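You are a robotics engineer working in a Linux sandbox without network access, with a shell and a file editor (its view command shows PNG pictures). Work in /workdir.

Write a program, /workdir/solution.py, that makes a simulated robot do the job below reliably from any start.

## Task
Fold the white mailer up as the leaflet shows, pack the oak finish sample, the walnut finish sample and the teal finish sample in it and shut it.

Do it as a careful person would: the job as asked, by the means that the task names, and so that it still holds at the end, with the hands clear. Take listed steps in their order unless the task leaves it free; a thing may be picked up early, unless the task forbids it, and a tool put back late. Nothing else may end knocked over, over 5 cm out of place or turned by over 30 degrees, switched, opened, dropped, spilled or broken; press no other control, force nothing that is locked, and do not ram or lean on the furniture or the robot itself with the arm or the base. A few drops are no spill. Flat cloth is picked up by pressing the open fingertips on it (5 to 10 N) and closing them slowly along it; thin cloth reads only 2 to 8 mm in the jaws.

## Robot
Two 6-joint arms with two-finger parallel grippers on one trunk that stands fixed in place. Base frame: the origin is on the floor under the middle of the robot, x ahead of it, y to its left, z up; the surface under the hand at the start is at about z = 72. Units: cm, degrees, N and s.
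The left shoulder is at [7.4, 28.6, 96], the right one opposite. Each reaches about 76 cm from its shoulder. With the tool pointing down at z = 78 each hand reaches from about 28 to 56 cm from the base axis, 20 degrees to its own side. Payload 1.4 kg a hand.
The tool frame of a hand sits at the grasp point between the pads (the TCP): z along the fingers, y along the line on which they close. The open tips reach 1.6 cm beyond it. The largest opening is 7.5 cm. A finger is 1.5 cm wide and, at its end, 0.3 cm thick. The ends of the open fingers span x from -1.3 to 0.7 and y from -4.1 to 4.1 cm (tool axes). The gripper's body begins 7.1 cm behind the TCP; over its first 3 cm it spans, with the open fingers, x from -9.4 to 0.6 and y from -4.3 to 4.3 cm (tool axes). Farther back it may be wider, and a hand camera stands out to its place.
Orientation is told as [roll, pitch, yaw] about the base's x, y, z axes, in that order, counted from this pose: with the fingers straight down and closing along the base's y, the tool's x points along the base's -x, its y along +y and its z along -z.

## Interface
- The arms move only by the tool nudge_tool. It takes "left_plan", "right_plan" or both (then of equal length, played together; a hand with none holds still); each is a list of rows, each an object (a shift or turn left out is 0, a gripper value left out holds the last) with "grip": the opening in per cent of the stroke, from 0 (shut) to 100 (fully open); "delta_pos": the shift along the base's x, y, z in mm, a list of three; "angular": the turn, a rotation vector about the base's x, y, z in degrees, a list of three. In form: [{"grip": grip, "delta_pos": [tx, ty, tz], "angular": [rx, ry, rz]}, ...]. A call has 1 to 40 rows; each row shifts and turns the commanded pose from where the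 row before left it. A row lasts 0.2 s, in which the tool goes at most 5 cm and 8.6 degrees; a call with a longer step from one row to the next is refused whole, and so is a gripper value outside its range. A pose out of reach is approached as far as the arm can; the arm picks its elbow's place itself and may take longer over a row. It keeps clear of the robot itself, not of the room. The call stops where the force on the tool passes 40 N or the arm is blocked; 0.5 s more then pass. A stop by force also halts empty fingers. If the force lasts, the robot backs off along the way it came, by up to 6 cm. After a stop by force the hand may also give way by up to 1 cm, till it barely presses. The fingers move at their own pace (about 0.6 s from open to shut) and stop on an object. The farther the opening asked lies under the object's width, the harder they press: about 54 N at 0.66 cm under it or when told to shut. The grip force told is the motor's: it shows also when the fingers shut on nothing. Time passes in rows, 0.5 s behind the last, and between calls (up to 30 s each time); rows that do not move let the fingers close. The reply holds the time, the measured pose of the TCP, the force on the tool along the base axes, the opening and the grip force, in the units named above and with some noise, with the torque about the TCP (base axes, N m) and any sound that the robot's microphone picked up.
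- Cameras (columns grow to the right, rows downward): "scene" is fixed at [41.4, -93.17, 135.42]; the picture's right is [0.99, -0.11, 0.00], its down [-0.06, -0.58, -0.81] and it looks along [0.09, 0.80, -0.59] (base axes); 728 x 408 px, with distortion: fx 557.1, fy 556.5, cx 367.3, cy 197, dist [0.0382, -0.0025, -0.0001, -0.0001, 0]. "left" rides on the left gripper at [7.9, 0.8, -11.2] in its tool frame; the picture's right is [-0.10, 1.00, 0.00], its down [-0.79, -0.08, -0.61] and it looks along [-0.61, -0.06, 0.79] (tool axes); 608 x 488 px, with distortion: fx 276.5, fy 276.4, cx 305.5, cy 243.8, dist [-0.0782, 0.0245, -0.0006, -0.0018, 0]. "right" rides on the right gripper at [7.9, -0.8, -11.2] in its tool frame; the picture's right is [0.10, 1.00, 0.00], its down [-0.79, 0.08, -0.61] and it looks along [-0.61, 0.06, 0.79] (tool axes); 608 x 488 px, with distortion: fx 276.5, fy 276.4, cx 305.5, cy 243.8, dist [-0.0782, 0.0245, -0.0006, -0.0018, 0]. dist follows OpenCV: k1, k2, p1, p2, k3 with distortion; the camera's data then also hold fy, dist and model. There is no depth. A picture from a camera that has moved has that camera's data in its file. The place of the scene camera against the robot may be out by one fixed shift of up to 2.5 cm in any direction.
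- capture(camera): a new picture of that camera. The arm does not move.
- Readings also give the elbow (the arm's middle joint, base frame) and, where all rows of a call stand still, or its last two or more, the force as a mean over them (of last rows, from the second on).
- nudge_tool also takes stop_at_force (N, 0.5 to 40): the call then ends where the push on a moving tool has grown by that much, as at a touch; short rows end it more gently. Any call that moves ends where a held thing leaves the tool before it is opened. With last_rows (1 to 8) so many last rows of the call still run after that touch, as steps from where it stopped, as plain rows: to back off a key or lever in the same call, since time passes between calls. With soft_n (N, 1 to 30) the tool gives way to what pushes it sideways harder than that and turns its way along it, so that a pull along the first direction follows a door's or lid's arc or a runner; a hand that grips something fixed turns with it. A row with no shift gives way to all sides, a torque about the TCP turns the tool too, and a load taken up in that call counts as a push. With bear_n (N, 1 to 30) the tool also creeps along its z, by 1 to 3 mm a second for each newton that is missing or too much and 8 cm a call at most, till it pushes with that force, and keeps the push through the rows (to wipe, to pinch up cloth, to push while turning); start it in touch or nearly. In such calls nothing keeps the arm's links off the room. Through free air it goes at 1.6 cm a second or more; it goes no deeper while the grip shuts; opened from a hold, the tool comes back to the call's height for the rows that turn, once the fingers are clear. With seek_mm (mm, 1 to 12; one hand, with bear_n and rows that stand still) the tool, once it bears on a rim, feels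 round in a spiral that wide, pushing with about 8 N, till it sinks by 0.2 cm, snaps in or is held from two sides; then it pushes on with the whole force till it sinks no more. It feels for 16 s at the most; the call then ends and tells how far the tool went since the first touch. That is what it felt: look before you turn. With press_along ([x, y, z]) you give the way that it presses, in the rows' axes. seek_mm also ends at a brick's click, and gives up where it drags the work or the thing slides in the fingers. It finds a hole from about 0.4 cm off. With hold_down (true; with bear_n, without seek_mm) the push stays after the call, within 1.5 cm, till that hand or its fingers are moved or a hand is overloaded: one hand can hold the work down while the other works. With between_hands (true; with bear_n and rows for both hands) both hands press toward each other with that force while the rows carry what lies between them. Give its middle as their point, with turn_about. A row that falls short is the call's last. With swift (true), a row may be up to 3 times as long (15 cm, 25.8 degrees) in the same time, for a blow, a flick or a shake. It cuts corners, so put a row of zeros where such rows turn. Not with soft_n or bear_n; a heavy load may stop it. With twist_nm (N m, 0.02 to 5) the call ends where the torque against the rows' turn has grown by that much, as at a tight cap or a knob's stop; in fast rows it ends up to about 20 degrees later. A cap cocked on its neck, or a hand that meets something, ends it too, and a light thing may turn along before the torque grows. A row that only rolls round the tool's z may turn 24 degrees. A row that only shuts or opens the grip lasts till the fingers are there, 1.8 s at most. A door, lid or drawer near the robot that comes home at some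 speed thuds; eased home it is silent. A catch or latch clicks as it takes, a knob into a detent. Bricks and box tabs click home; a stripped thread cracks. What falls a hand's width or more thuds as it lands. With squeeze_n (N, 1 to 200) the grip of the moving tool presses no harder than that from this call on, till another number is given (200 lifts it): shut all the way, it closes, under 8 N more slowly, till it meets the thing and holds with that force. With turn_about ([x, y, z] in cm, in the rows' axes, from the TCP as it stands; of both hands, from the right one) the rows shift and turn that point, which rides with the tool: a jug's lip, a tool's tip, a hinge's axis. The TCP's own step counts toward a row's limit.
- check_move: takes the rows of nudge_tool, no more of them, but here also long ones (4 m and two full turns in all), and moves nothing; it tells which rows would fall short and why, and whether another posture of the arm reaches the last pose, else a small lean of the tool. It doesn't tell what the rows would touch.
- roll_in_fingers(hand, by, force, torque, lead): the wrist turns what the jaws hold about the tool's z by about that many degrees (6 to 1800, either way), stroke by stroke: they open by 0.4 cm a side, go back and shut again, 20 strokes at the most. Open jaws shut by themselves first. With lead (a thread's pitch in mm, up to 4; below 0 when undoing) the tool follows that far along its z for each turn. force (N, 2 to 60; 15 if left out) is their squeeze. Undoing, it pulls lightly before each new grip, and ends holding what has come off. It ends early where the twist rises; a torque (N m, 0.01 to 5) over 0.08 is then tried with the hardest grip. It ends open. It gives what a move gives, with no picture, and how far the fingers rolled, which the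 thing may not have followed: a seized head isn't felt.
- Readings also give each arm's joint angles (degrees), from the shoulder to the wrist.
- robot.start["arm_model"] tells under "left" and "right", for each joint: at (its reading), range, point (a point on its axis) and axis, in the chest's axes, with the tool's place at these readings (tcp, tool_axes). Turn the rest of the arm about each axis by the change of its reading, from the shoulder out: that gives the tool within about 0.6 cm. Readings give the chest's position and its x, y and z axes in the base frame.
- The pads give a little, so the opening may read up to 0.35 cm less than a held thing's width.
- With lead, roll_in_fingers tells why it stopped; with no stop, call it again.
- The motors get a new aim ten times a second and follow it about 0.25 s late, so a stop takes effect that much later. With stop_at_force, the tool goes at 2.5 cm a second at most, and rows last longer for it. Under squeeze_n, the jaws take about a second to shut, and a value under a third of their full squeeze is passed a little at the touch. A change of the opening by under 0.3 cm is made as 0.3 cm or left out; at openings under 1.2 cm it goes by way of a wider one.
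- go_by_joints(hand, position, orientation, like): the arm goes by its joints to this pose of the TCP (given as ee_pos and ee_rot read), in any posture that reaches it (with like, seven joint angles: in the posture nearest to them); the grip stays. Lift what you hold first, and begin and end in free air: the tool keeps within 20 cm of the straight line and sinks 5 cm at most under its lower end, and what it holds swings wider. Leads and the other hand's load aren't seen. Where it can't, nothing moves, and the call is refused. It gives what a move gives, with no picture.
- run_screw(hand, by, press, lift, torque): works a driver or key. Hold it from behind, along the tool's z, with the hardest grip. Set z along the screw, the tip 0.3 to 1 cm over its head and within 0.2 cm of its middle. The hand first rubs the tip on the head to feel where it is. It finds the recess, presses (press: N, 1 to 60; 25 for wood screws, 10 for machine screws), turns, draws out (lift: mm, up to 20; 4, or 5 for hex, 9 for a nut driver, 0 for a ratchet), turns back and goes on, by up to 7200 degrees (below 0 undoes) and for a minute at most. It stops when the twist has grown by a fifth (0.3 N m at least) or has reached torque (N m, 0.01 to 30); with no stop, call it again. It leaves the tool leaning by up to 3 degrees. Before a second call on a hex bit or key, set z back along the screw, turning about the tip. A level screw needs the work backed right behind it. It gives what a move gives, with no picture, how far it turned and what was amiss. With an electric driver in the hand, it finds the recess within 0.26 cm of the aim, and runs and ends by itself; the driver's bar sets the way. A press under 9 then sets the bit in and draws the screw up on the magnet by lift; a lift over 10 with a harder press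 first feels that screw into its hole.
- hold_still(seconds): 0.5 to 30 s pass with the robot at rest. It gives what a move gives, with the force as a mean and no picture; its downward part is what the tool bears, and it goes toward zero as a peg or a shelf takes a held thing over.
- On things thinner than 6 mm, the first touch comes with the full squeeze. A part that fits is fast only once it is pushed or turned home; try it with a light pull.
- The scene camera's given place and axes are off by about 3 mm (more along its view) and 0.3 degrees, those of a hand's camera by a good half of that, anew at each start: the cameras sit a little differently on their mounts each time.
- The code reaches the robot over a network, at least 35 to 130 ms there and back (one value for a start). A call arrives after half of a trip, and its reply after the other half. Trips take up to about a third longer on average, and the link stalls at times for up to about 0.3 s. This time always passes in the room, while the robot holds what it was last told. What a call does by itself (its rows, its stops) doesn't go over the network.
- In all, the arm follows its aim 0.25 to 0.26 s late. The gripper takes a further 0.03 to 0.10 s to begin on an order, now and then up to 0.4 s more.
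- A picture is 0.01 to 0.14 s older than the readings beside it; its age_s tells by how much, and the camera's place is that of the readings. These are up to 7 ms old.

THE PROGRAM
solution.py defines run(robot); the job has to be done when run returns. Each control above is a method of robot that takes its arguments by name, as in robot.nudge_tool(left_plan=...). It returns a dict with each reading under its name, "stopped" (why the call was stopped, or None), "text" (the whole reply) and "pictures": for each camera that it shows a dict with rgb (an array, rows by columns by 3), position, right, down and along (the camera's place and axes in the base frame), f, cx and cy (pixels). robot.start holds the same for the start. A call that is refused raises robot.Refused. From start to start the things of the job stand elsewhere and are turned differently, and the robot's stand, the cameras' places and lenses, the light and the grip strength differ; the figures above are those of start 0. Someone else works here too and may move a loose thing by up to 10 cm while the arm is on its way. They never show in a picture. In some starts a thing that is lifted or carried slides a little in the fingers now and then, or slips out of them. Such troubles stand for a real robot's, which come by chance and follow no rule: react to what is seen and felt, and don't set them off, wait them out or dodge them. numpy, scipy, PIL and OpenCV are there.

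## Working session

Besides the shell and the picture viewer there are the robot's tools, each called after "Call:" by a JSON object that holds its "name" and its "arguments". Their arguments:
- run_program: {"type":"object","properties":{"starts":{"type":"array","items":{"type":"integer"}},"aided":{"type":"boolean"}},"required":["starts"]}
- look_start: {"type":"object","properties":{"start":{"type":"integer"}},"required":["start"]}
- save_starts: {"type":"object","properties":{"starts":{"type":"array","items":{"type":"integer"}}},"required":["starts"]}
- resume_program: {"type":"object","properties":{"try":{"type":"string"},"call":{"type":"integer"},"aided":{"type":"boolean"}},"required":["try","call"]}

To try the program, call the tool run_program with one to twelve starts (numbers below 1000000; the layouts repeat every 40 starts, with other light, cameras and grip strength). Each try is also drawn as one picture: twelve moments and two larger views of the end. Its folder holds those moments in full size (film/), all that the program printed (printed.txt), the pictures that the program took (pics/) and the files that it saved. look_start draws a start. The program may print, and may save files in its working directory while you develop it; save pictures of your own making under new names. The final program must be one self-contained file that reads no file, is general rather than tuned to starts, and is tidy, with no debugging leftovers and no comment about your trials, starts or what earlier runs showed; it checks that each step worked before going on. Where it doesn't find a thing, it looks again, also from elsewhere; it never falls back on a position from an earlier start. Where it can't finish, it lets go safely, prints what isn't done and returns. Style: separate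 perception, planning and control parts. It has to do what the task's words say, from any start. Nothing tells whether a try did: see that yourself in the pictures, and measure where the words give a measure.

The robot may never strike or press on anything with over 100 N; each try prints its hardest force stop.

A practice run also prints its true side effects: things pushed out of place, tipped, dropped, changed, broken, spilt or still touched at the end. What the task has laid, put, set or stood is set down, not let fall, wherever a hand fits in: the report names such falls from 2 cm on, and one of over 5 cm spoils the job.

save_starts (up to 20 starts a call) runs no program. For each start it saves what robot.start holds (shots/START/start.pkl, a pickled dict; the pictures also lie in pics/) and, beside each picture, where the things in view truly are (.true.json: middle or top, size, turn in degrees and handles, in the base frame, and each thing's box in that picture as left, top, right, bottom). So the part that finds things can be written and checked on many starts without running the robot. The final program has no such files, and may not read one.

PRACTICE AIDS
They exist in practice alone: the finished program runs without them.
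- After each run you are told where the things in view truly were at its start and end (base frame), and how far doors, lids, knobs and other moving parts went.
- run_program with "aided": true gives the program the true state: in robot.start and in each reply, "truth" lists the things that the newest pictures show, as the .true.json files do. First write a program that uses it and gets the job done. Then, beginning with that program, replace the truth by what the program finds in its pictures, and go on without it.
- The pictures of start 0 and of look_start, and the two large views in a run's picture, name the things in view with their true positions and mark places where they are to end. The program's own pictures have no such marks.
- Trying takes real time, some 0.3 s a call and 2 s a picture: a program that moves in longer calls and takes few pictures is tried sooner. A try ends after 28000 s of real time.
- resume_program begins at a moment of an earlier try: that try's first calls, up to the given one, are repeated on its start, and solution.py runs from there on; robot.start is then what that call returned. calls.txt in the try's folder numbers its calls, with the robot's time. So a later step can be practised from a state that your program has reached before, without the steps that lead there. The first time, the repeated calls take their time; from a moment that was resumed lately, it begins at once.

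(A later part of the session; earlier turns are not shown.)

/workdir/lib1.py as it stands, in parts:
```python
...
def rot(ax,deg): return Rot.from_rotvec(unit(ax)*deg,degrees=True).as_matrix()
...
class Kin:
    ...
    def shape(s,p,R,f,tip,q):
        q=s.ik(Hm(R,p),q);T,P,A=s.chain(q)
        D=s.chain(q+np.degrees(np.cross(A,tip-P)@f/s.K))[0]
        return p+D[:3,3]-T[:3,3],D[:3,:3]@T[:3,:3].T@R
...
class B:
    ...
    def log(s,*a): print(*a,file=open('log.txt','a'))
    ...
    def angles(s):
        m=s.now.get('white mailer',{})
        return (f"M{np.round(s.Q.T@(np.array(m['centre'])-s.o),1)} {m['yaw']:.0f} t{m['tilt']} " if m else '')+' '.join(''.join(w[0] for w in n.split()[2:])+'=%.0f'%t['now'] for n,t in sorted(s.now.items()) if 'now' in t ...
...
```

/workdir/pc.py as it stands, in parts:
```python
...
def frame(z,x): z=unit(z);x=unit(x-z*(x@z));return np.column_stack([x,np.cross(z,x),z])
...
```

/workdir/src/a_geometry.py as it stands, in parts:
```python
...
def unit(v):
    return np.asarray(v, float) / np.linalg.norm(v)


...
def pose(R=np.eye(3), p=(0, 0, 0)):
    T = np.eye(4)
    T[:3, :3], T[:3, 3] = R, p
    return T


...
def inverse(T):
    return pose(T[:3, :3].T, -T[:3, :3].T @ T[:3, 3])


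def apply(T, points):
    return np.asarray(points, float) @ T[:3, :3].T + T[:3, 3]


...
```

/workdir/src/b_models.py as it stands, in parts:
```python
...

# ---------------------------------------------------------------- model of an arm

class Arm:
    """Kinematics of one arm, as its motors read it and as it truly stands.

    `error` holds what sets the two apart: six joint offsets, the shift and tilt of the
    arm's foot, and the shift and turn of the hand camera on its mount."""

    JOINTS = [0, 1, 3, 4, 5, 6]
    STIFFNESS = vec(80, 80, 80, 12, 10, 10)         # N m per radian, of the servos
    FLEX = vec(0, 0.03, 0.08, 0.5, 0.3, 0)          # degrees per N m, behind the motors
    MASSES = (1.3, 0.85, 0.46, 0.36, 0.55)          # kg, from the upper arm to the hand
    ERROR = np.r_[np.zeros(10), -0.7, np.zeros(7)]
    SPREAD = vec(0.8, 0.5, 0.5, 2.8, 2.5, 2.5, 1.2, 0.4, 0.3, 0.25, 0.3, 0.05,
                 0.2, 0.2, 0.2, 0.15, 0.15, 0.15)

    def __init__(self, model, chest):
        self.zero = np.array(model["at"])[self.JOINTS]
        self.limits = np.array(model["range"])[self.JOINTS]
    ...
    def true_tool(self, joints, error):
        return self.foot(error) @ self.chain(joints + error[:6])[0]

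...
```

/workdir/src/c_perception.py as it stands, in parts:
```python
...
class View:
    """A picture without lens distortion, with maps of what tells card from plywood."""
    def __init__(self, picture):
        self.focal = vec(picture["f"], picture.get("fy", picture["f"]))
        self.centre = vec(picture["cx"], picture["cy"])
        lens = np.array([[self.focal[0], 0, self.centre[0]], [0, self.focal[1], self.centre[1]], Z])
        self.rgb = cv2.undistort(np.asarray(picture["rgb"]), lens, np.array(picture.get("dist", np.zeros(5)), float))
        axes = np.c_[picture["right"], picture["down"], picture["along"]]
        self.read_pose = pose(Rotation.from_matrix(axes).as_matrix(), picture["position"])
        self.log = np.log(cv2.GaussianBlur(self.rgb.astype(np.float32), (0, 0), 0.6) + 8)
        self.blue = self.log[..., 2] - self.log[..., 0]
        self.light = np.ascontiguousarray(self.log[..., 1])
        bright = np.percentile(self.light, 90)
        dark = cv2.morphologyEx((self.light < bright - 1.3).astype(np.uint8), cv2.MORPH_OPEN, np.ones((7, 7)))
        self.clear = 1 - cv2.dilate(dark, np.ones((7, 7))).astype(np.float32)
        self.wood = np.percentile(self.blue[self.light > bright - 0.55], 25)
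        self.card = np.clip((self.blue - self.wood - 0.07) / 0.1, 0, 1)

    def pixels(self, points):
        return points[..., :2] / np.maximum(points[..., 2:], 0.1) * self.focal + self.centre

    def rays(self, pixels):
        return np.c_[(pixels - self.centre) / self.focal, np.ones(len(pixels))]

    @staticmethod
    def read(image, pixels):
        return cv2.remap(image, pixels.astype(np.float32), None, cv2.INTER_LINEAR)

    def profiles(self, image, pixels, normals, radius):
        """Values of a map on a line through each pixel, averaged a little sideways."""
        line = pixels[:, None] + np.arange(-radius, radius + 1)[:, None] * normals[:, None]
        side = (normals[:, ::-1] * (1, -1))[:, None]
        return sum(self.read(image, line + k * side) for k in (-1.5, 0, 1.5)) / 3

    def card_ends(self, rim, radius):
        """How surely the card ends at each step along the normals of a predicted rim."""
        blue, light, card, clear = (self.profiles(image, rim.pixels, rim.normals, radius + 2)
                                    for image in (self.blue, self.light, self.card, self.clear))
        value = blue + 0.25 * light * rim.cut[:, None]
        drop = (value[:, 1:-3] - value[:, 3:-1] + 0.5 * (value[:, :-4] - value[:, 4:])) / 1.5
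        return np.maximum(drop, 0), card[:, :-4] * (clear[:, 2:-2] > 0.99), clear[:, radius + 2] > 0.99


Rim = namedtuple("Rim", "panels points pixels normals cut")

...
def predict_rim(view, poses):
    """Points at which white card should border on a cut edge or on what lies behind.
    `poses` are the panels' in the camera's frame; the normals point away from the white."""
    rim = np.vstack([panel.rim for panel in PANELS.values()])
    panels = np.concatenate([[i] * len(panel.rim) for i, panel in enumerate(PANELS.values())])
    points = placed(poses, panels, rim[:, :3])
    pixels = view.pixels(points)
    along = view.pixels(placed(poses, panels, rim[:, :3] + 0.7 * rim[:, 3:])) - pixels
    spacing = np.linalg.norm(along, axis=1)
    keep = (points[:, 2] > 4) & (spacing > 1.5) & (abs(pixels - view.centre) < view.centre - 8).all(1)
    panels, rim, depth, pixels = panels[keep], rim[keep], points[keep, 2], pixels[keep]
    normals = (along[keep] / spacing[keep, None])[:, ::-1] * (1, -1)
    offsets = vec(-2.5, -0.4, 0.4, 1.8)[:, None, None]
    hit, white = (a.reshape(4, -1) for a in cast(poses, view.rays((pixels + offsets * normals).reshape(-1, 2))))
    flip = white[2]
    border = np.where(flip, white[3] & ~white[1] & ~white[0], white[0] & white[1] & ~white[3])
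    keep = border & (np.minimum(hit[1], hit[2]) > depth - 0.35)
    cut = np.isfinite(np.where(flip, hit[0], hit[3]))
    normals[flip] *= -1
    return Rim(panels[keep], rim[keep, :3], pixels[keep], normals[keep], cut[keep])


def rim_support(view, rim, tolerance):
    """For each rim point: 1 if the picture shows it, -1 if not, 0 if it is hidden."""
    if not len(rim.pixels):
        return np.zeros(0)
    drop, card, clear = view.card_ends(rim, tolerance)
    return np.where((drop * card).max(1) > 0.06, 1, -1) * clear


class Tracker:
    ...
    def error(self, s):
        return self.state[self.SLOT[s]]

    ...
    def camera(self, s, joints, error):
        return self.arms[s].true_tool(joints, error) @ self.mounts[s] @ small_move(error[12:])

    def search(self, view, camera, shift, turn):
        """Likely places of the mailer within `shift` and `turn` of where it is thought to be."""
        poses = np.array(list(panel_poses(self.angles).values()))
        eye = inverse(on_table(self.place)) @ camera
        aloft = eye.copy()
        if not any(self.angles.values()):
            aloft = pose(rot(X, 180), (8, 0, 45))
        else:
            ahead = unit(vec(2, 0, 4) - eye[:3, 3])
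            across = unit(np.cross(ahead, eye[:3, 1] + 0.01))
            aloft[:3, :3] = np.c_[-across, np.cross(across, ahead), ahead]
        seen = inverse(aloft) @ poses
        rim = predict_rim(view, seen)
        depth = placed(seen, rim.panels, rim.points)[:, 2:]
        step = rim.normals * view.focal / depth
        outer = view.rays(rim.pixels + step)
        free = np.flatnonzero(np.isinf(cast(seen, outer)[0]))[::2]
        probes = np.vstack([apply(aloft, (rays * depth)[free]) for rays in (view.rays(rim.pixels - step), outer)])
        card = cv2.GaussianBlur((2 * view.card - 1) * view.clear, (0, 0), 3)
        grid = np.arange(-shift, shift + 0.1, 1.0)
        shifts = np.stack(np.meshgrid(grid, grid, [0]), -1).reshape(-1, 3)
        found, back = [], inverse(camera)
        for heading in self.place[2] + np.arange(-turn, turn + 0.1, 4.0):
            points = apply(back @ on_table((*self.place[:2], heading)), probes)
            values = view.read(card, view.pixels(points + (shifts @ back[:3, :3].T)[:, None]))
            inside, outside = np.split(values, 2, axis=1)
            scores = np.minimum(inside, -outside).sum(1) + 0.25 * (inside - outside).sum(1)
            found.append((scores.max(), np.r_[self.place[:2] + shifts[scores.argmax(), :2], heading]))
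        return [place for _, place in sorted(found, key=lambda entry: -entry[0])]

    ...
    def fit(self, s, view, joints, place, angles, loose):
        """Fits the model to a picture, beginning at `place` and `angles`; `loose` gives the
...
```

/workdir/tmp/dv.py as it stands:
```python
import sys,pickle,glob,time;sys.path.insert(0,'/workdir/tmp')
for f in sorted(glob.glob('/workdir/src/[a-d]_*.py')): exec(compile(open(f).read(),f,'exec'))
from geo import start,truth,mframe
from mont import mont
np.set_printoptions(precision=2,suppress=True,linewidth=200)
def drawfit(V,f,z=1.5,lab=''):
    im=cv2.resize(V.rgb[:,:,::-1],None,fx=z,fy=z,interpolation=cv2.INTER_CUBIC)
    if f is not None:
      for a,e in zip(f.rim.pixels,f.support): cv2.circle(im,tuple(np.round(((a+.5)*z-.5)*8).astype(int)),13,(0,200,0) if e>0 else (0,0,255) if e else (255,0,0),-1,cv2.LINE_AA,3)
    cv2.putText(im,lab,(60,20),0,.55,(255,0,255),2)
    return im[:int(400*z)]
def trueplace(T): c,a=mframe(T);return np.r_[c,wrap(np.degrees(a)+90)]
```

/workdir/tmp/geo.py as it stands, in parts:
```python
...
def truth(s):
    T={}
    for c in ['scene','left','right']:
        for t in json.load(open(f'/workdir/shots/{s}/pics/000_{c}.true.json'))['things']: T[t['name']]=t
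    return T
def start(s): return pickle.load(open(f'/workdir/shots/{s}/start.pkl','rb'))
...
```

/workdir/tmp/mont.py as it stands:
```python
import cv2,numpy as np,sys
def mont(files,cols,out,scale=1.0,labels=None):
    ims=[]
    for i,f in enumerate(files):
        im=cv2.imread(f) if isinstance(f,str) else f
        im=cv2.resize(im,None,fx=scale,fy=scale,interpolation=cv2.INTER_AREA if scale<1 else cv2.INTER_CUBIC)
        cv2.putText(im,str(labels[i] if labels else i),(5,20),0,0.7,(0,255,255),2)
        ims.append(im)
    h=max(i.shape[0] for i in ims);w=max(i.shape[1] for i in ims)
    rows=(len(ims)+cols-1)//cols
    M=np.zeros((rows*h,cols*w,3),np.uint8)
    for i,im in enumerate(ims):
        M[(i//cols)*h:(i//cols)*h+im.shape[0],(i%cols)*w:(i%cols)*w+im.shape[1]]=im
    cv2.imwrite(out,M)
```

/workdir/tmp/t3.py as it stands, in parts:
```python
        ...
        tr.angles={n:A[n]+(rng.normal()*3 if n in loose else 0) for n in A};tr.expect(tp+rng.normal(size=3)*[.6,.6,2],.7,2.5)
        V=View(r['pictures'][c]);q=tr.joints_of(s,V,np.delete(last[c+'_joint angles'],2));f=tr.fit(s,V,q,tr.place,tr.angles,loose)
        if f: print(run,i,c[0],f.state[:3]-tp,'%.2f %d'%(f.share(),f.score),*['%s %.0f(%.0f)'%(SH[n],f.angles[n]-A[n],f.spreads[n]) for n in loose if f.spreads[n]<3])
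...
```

View /workdir/tmp/z.png

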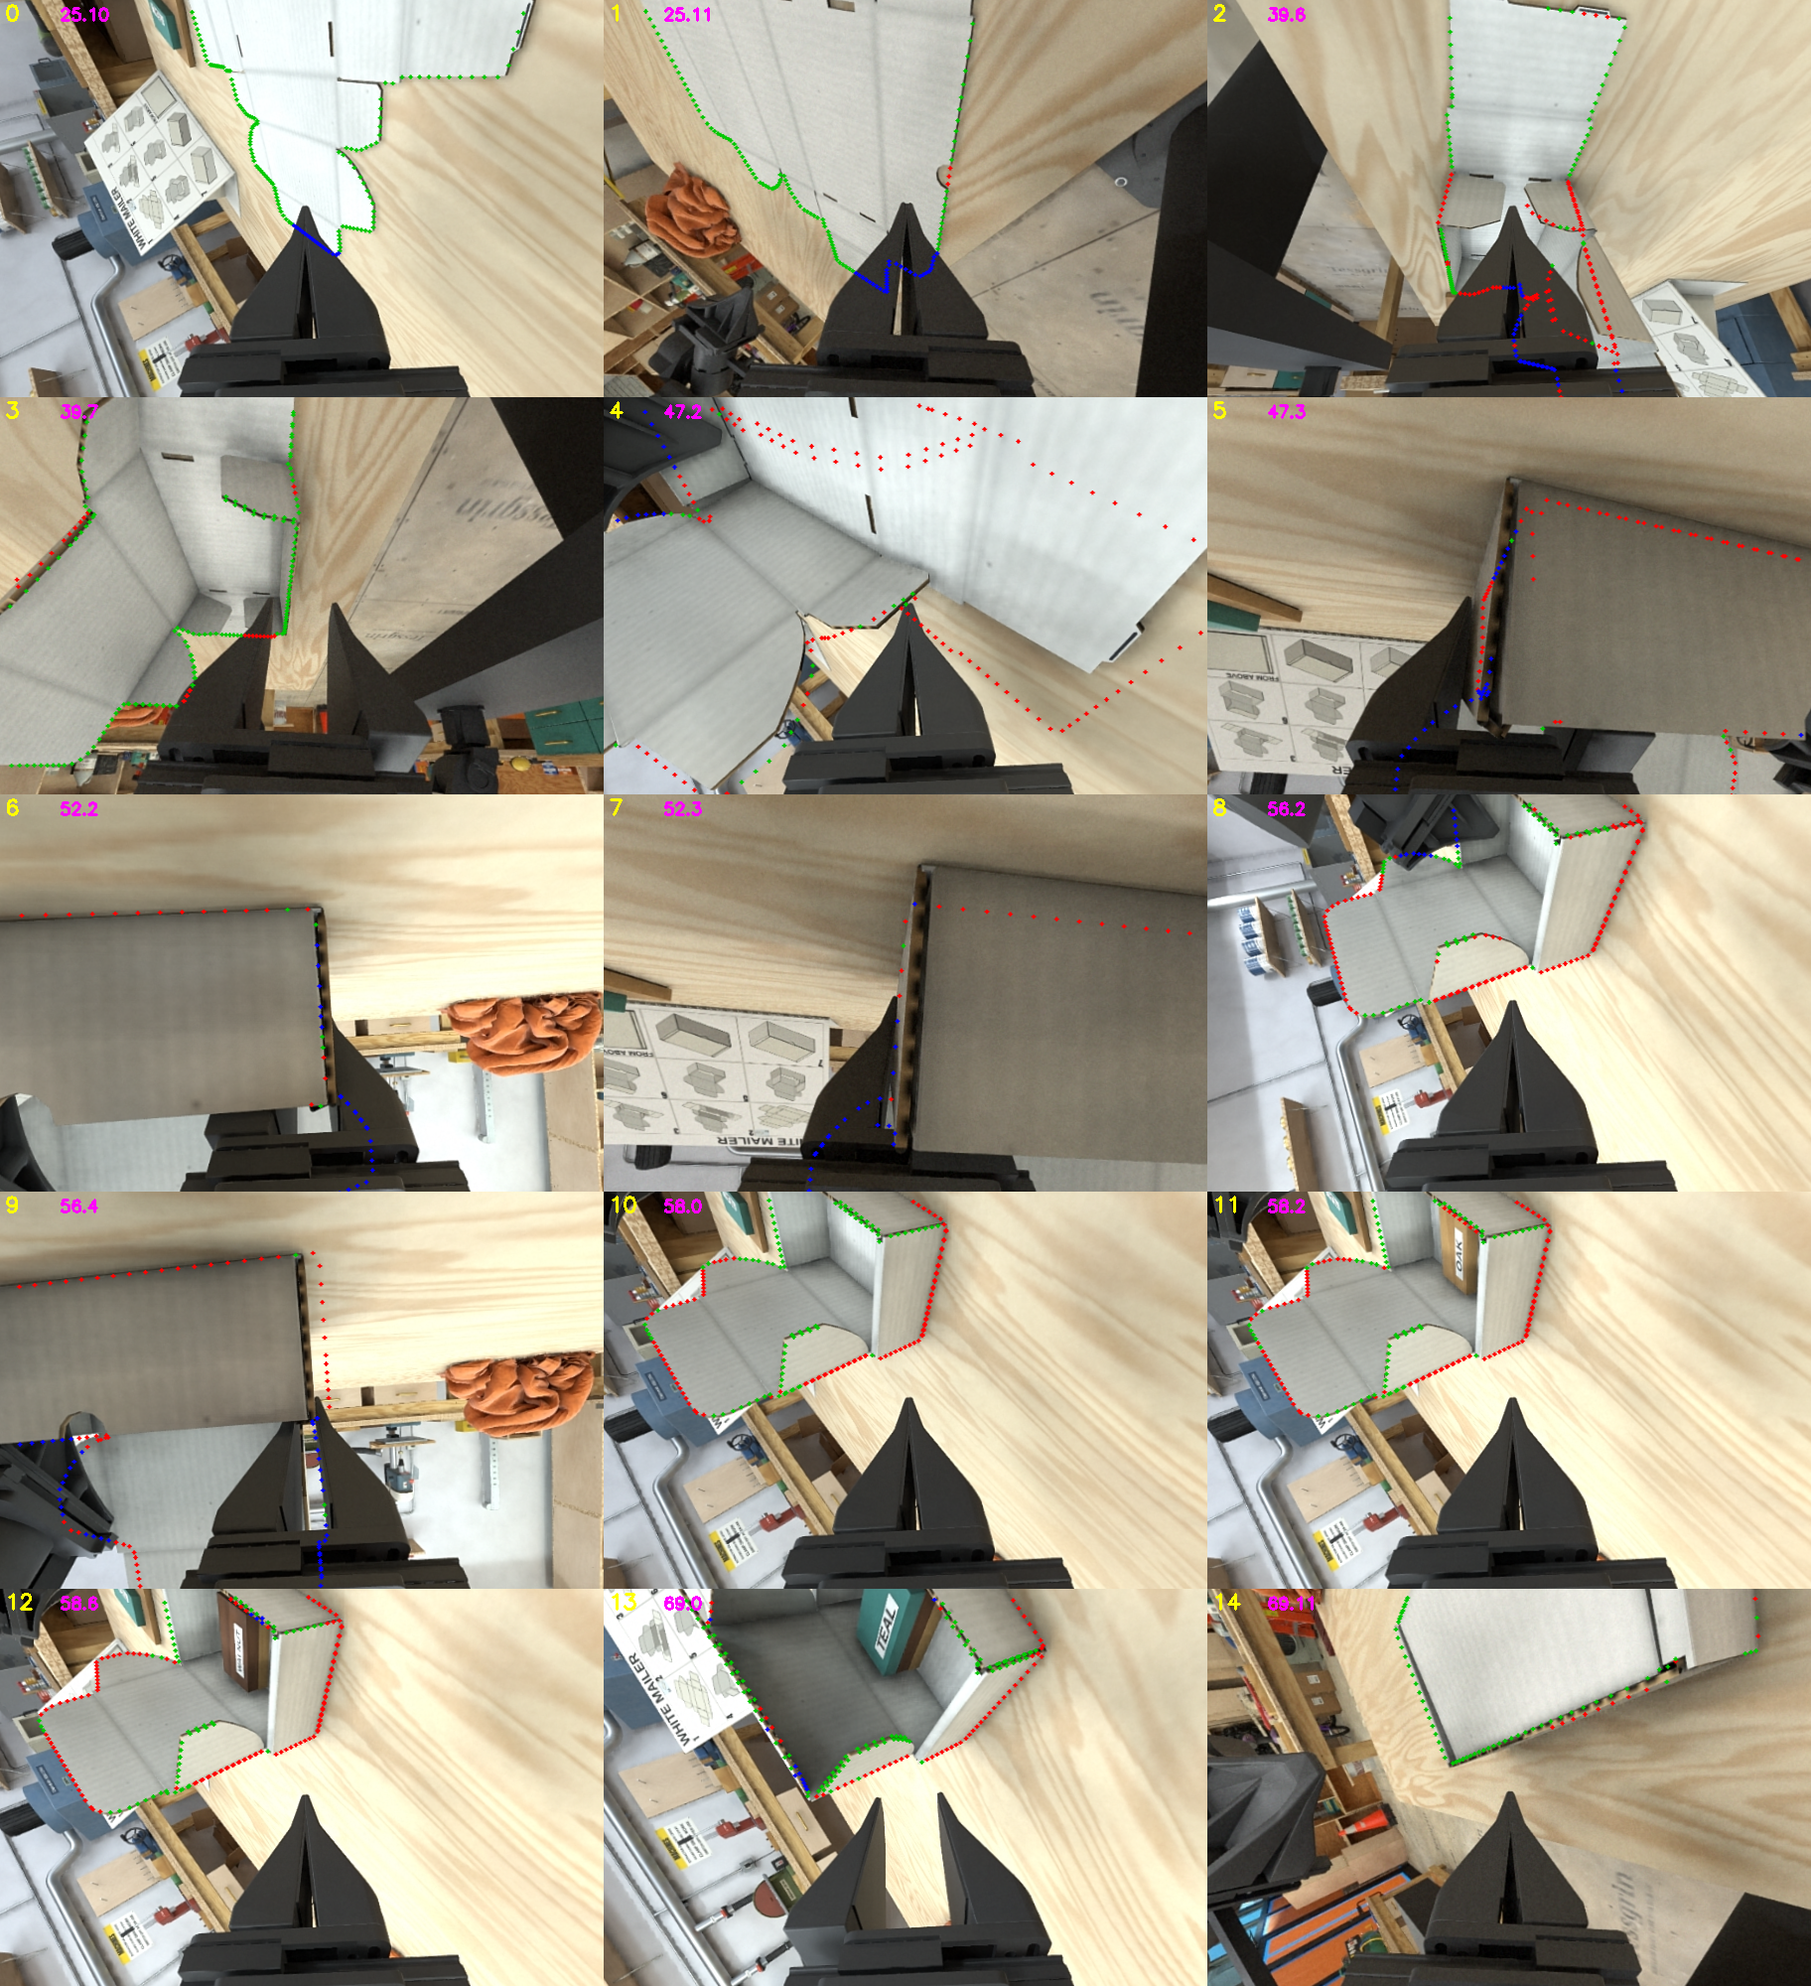

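```bash
cd /workdir/tmp; cat > t4.py <<'E'
from dv import *
def pic(run,i):
    L=pickle.load(open(glob.glob(f'/workdir/runs/{run:03d}_*')[0]+'/log.pkl','rb'));return View(L[i][2]['pictures'][L[i][0]])
for run,i,segs in ((58,0,[((320,90),(350,94)),((300,140),(305,170)),((200,185),(205,215))]),(39,6,[((345,200),(375,200)),((250,200),(220,200))]),(52,2,[((150,135),(150,105))]),(69,11,[((540,30),(570,30))])):
    V=pic(run,i);print(run,i,'wood %.2f'%V.wood,'bright %.2f'%np.percentile(V.light,90),'grip %.2f'%np.median(V.light[420:480,280:330]),np.percentile(V.light[420:480,200:400],95))
    for a,b in segs:
        a,b=np.array(a,float),np.array(b,float);p=(a+b)[None]/2;n=unit(b-a)[None]
        for im in (V.blue,V.light): print('  ',np.round(V.profiles(im,p,n,14)[0]*100).astype(int)%1000-(1000 if im is V.blue else 0))
E
python t4.py
```

```text
58 0 wood -0.24 bright 5.47 grip 3.84 4.563817
   [-13 -13 -13 -14 -13 -13 -13 -14 -14 -15 -16 -17 -19 -20 -21 -21 -22 -23 -25 -26 -27 -27 -25 -23 -22 -21 -21 -22 -23]
   [518 517 516 515 515 514 512 508 503 497 489 484 486 492 496 501 505 507 509 509 510 512 515 519 523 525 526 525 524]
   [-13 -13 -13 -13 -13 -12 -12 -12 -12 -12 -12 -12 -12 -13 -14 -15 -16 -17 -18 -19 -19 -19 -19 -19 -19 -18 -18 -18 -17]
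   [526 526 526 525 524 524 524 524 524 524 524 524 525 526 529 536 541 543 542 542 542 542 542 543 545 546 547 548 548]
   [ -9  -9  -9  -9  -9  -9  -9 -11 -14 -17 -20 -21 -22 -23 -23 -23 -23 -23 -24 -24 -24 -24 -23 -22 -20 -18 -15 -13 -11]
   [534 533 534 533 531 528 526 529 533 533 532 532 532 532 532 532 532 532 533 533 532 530 526 521 513 503 495 488 481]
39 6 wood -0.22 bright 5.41 grip 3.85 4.9404683
   [-11 -11 -11 -11 -11 -11 -10 -11 -11 -11 -11 -11 -11 -11 -11 -11 -11 -11 -11 -12 -12 -12 -12 -13 -13 -14 -15 -16 -17]
   [512 512 512 513 514 514 514 514 513 513 513 513 513 513 513 512 512 512 513 513 513 512 510 508 506 504 502 498 493]
   [ -9  -9  -9 -10 -10 -10 -11 -11 -13 -15 -20 -26 -29 -29 -27 -26 -26 -28 -30 -31 -30 -28 -25 -22 -21 -19 -19 -19 -18]
   [513 512 511 510 508 506 505 504 503 501 492 483 482 485 489 493 495 494 493 494 498 502 507 512 515 517 518 520 521]
52 2 wood -0.24 bright 5.54 grip 3.70 4.677273
   [-13 -13 -13 -13 -12 -12 -13 -13 -13 -12 -12 -12 -14 -18 -21 -20 -20 -21 -21 -21 -21 -21 -22 -22 -22 -22 -22 -23 -23]
   [475 474 473 471 470 468 465 463 461 458 455 452 444 431 434 455 467 469 475 482 487 490 490 490 490 491 491 492 494]
69 11 wood -0.31 bright 5.41 grip 3.82 4.3186493
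   [-16 -16 -16 -17 -17 -16 -17 -16 -16 -16 -18 -21 -25 -29 -31 -31 -31 -29 -29 -30 -32 -33 -32 -32 -32 -34 -35 -35 -35]
   [506 506 505 503 502 502 500 498 495 492 485 472 461 457 458 460 464 467 470 472 473 474 475 476 478 478 478 479 481]
```

```bash
cd /workdir; python - <<'E'
s=open('src/c_perception.py').read()
s=s.replace('''        self.wood = np.percentile(self.blue[self.light > bright - 0.55], 25)
        self.card = np.clip((self.blue - self.wood - 0.07) / 0.1, 0, 1)
''','''        self.wood = np.percentile(self.blue[self.light > bright - 0.55], 25)
        self.card = np.clip((self.blue - self.wood - 0.05) / 0.07, 0, 1)

    def hide(self, points):
        """Leaves out what a convex body, given in the camera's frame, covers."""
        ahead = points[points[:, 2] > 1]
        if len(ahead) > 2:
            hull = cv2.convexHull(np.round(self.pixels(ahead)).astype(np.int32))
            cv2.fillConvexPoly(self.clear, hull, 0)
            cv2.polylines(self.clear, [hull], True, 0, 9)
''')
i=s.index("        blue, light, card, clear = (");j=s.index("Rim = named")
s=s[:i]+'''        blue, light, card, clear = (self.profiles(image, rim.pixels, rim.normals, radius + 4)
                                    for image in (self.blue, self.light, self.card, self.clear))

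        def at(values, k):
            return values[:, 4 + k:values.shape[1] - 4 + k]

        warmer = sum(w * (at(blue, -k) - at(blue, k)) for k, w in ((1, 0.4), (2, 0.35), (3, 0.25)))
        darker = at(light, -1) - at(light, 1)
        step = np.where(rim.cut[:, None], darker, abs(darker)) * np.clip(warmer / 0.04, 0, 1)
        clear = at(clear, 0) > 0.99
        return np.maximum(warmer + 0.3 * step, 0), np.maximum(at(card, -2), at(card, -4)) * clear, clear[:, radius]


'''+s[j:]
s=s.replace('''    normals[flip] *= -1
''','''    normals[flip] *= -1
    eye, spots = inverse(poses[0])[:3, 3], apply(inverse(poses[0]), points[keep0])
    behind = eye + (spots - eye) * (eye[2] / np.maximum(eye[2] - spots[:, 2], 1e-3))[:, None]
    foot = (spots[:, 2] < 0.4) & (poses[panels, :3, 2] @ poses[0, :3, 2] < 0.5)
    keep &= cut | ((np.linalg.norm(behind, axis=1) < 45) & ~foot)
''').replace("points[keep0]","points").replace("    panels, rim, depth, pixels = panels[keep], rim[keep], points[keep, 2], pixels[keep]","    panels, rim, points, pixels = panels[keep], rim[keep], points[keep], pixels[keep]").replace("> depth - 0.35)","> points[:, 2] - 0.35)")
s=s.replace("(drop * card).max(1) > 0.06","(drop * card).max(1) > 0.055")
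s=s.replace('''        aloft = eye.copy()
        if not any(self.angles.values()):
            aloft = pose(rot(X, 180), (8, 0, 45))
        else:
''','''        aloft = pose(rot(X, 180), (8, 0, 45))
        if any(self.angles.values()):
            aloft = eye.copy()
''')
s=s.replace("grid = np.arange(-shift, shift + 0.1, 1.0)","grid = np.arange(-shift, shift + 0.1, max(1, shift / 16))").replace("np.arange(-turn, turn + 0.1, 4.0)","np.arange(-turn, turn + 0.1, max(4, turn / 30))")
open('src/c_perception.py','w').write(s)
s=open('src/b_models.py').read()
s=s.replace('''# ---------------------------------------------------------------- model of an arm

''','''# ---------------------------------------------------------------- model of an arm

TIP = vec(0, 0, 1.6)


def block(xs, ys, zs):
    return np.array([(x, y, z) for x in xs for y in ys for z in zs], float)


def hand_shapes(opening):
    """Convex parts of a gripper, in the tool's frame."""
    fingers = [np.vstack([block((front, 0.65), (s * opening / 2, s * (opening / 2 + thick)), [z])
                          for z, front, thick in ((1.6, -0.6, 0.25), (-3.5, -5.2, 1.45), (-6.9, -6.5, 2.35))])
               for s in (1, -1)]
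    return fingers + [block((-9.6, 0.6), (-4.6, 4.6), (-6.3, -10)), block((-7.4, -1.3), (-3, 3), (-10, -25))]


''')
open('src/b_models.py','w').write(s)
s=open('tmp/t3.py').read()
s=s.replace("f=tr.fit(","[V.hide(apply(inverse(tr.camera(s,q,tr.error(s)))@tr.arms[h].true_tool(np.delete(last[NAME[h]+'_joint angles'],2),tr.error(h)),P)) for h in NAME for P in hand_shapes(last[NAME[h]+'_opening'])];f=tr.fit(")
open('tmp/t3.py','w').write(s)
E
cd tmp; python t3.py 39 37 56,2 58,0 69,0,11 | awk '/search/{printf "%s\n",$0;next}{printf "%s",$0}'; python t2.py | grep -E '^[0-9]+ (4|12) |bad'
```

```text
39 6 l [ 0.09  0.08 -0.35] 0.66 49 fw 0(1) bw 0(1) lbe -3(1) llw -1(3)     search [ 0.  0. -2.]
39 7 r [ 0.23  0.1  -0.49] 0.86 87 fw 0(1) bw -1(1) rfe -1(1) rbe -0(1) rlw 1(1)     search [0. 1. 2.]
37 6 l [-0.14 -0.07  0.09] 0.89 17 bw 0(2)     search [-1. -1. -2.]
37 7 r [ 0.37 -0.67 -0.11] 0.44 1 bw 1(2)     search [15. -2. 22.]
56 2 l [ 0.27 -0.    0.08] 0.58 18 llw -1(1)     search [  9.  -6. -14.]
58 0 l [0.34 0.03 0.16] 0.94 99 llw -0(1)     search [1. 0. 2.]
69 0 l [0.12 0.12 0.43] 0.88 101 tuck 1(1) llw -0(1)     search [ 2. -1. 10.]
69 11 r [ 0.24 -0.41  0.29] 0.87 81 bw -0(0) lid -2(3) tuck -1(2)     search [1. 0. 2.]
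28 4 [0.19 0.14 0.14 0.3  0.21 0.27] [0.29 0.16 0.13 0.2  0.29 0.17]
28 12 [0.12 0.14 0.11 0.28 0.17 0.25] [0.12 0.07 0.07 0.17 0.12 0.16]
12 4 [0.14 0.18 0.15 0.28 0.2  0.12] [0.14 0.11 0.12 0.16 0.24 0.18]
12 12 [0.11 0.16 0.13 0.28 0.19 0.12] [0.13 0.12 0.09 0.12 0.14 0.11]
21 4 [0.23 0.12 0.13 0.27 0.17 0.14] [0.16 0.16 0.08 0.22 0.12 0.2 ]
21 12 [0.12 0.2  0.1  0.27 0.17 0.15] [0.11 0.14 0.09 0.22 0.13 0.19]
37 4 [0.14 0.11 0.11 0.23 0.14 0.11] [0.15 0.14 0.07 0.21 0.16 0.21]
37 12 [0.17 0.1  0.06 0.19 0.15 0.14] [0.1  0.13 0.08 0.2  0.11 0.16]
```

View /workdir/tmp/z.png

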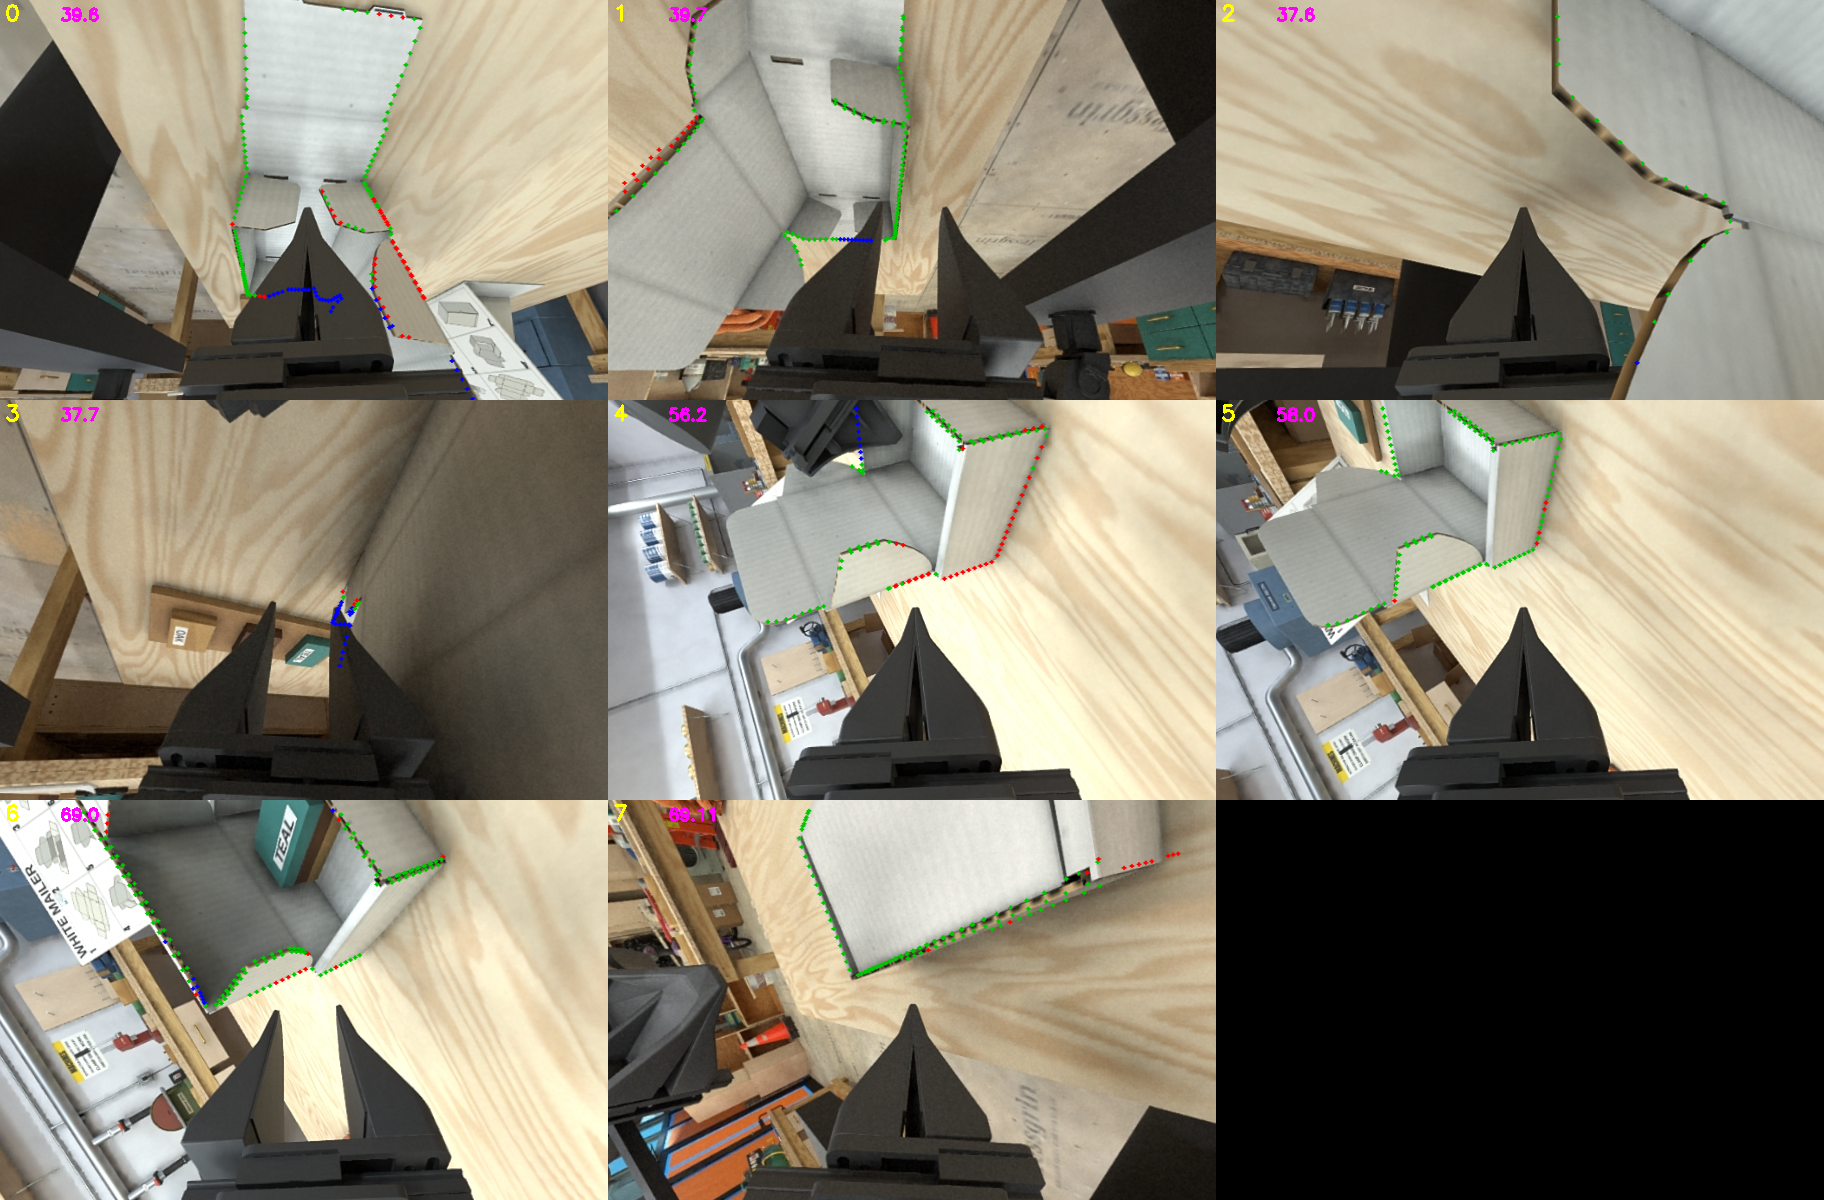

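```bash
cd /workdir/tmp; cat > t5.py <<'E'
from dv import *
ims=[]
for n in (0,3,5,8,12,17,20,21,26,28,35,38):
    st=start(n);T=truth(n);V=View(st['pictures']['right']);b=T['sample board'];k=12
    x,y=np.meshgrid(np.arange(-18,18,1/k),np.arange(-9,9,1/k));P=apply(pose(rot(Z,b['yaw']+90),[*b['centre'][:2],75]),np.stack([x,-y,0*x],-1))
    ims.append(np.ascontiguousarray(V.read(V.rgb,V.pixels(apply(inverse(V.read_pose),P)))[:,:,::-1]))
    print(n,b['centre'],b['yaw'],[(np.round(rot(Z,-b['yaw']-90)@(np.array(T[s+' finish sample']['centre'])-b['centre']),1)[:2].tolist(),T[s+' finish sample']['yaw']-b['yaw']) for s in('oak','walnut','teal')],st['right_ee_pos'])
mont(ims,4,'z.png',1)
E
python t5.py
```

```text
0 [45.9, -29.3, 72.7] 66.0 [([-9.0, -0.0], 0.0), ([0.0, 0.0], 0.0), ([9.0, 0.1], 0.0)] [31.55, -23.66, 95.49]Traceback (most recent call last):
  File "/workdir/tmp/t5.py", line 4, in <module>
    st=start(n);T=truth(n);V=View(st['pictures']['right']);b=T['sample board'];k=12
                                                             ~^^^^^^^^^^^^^^^^
KeyError: 'sample board'
```

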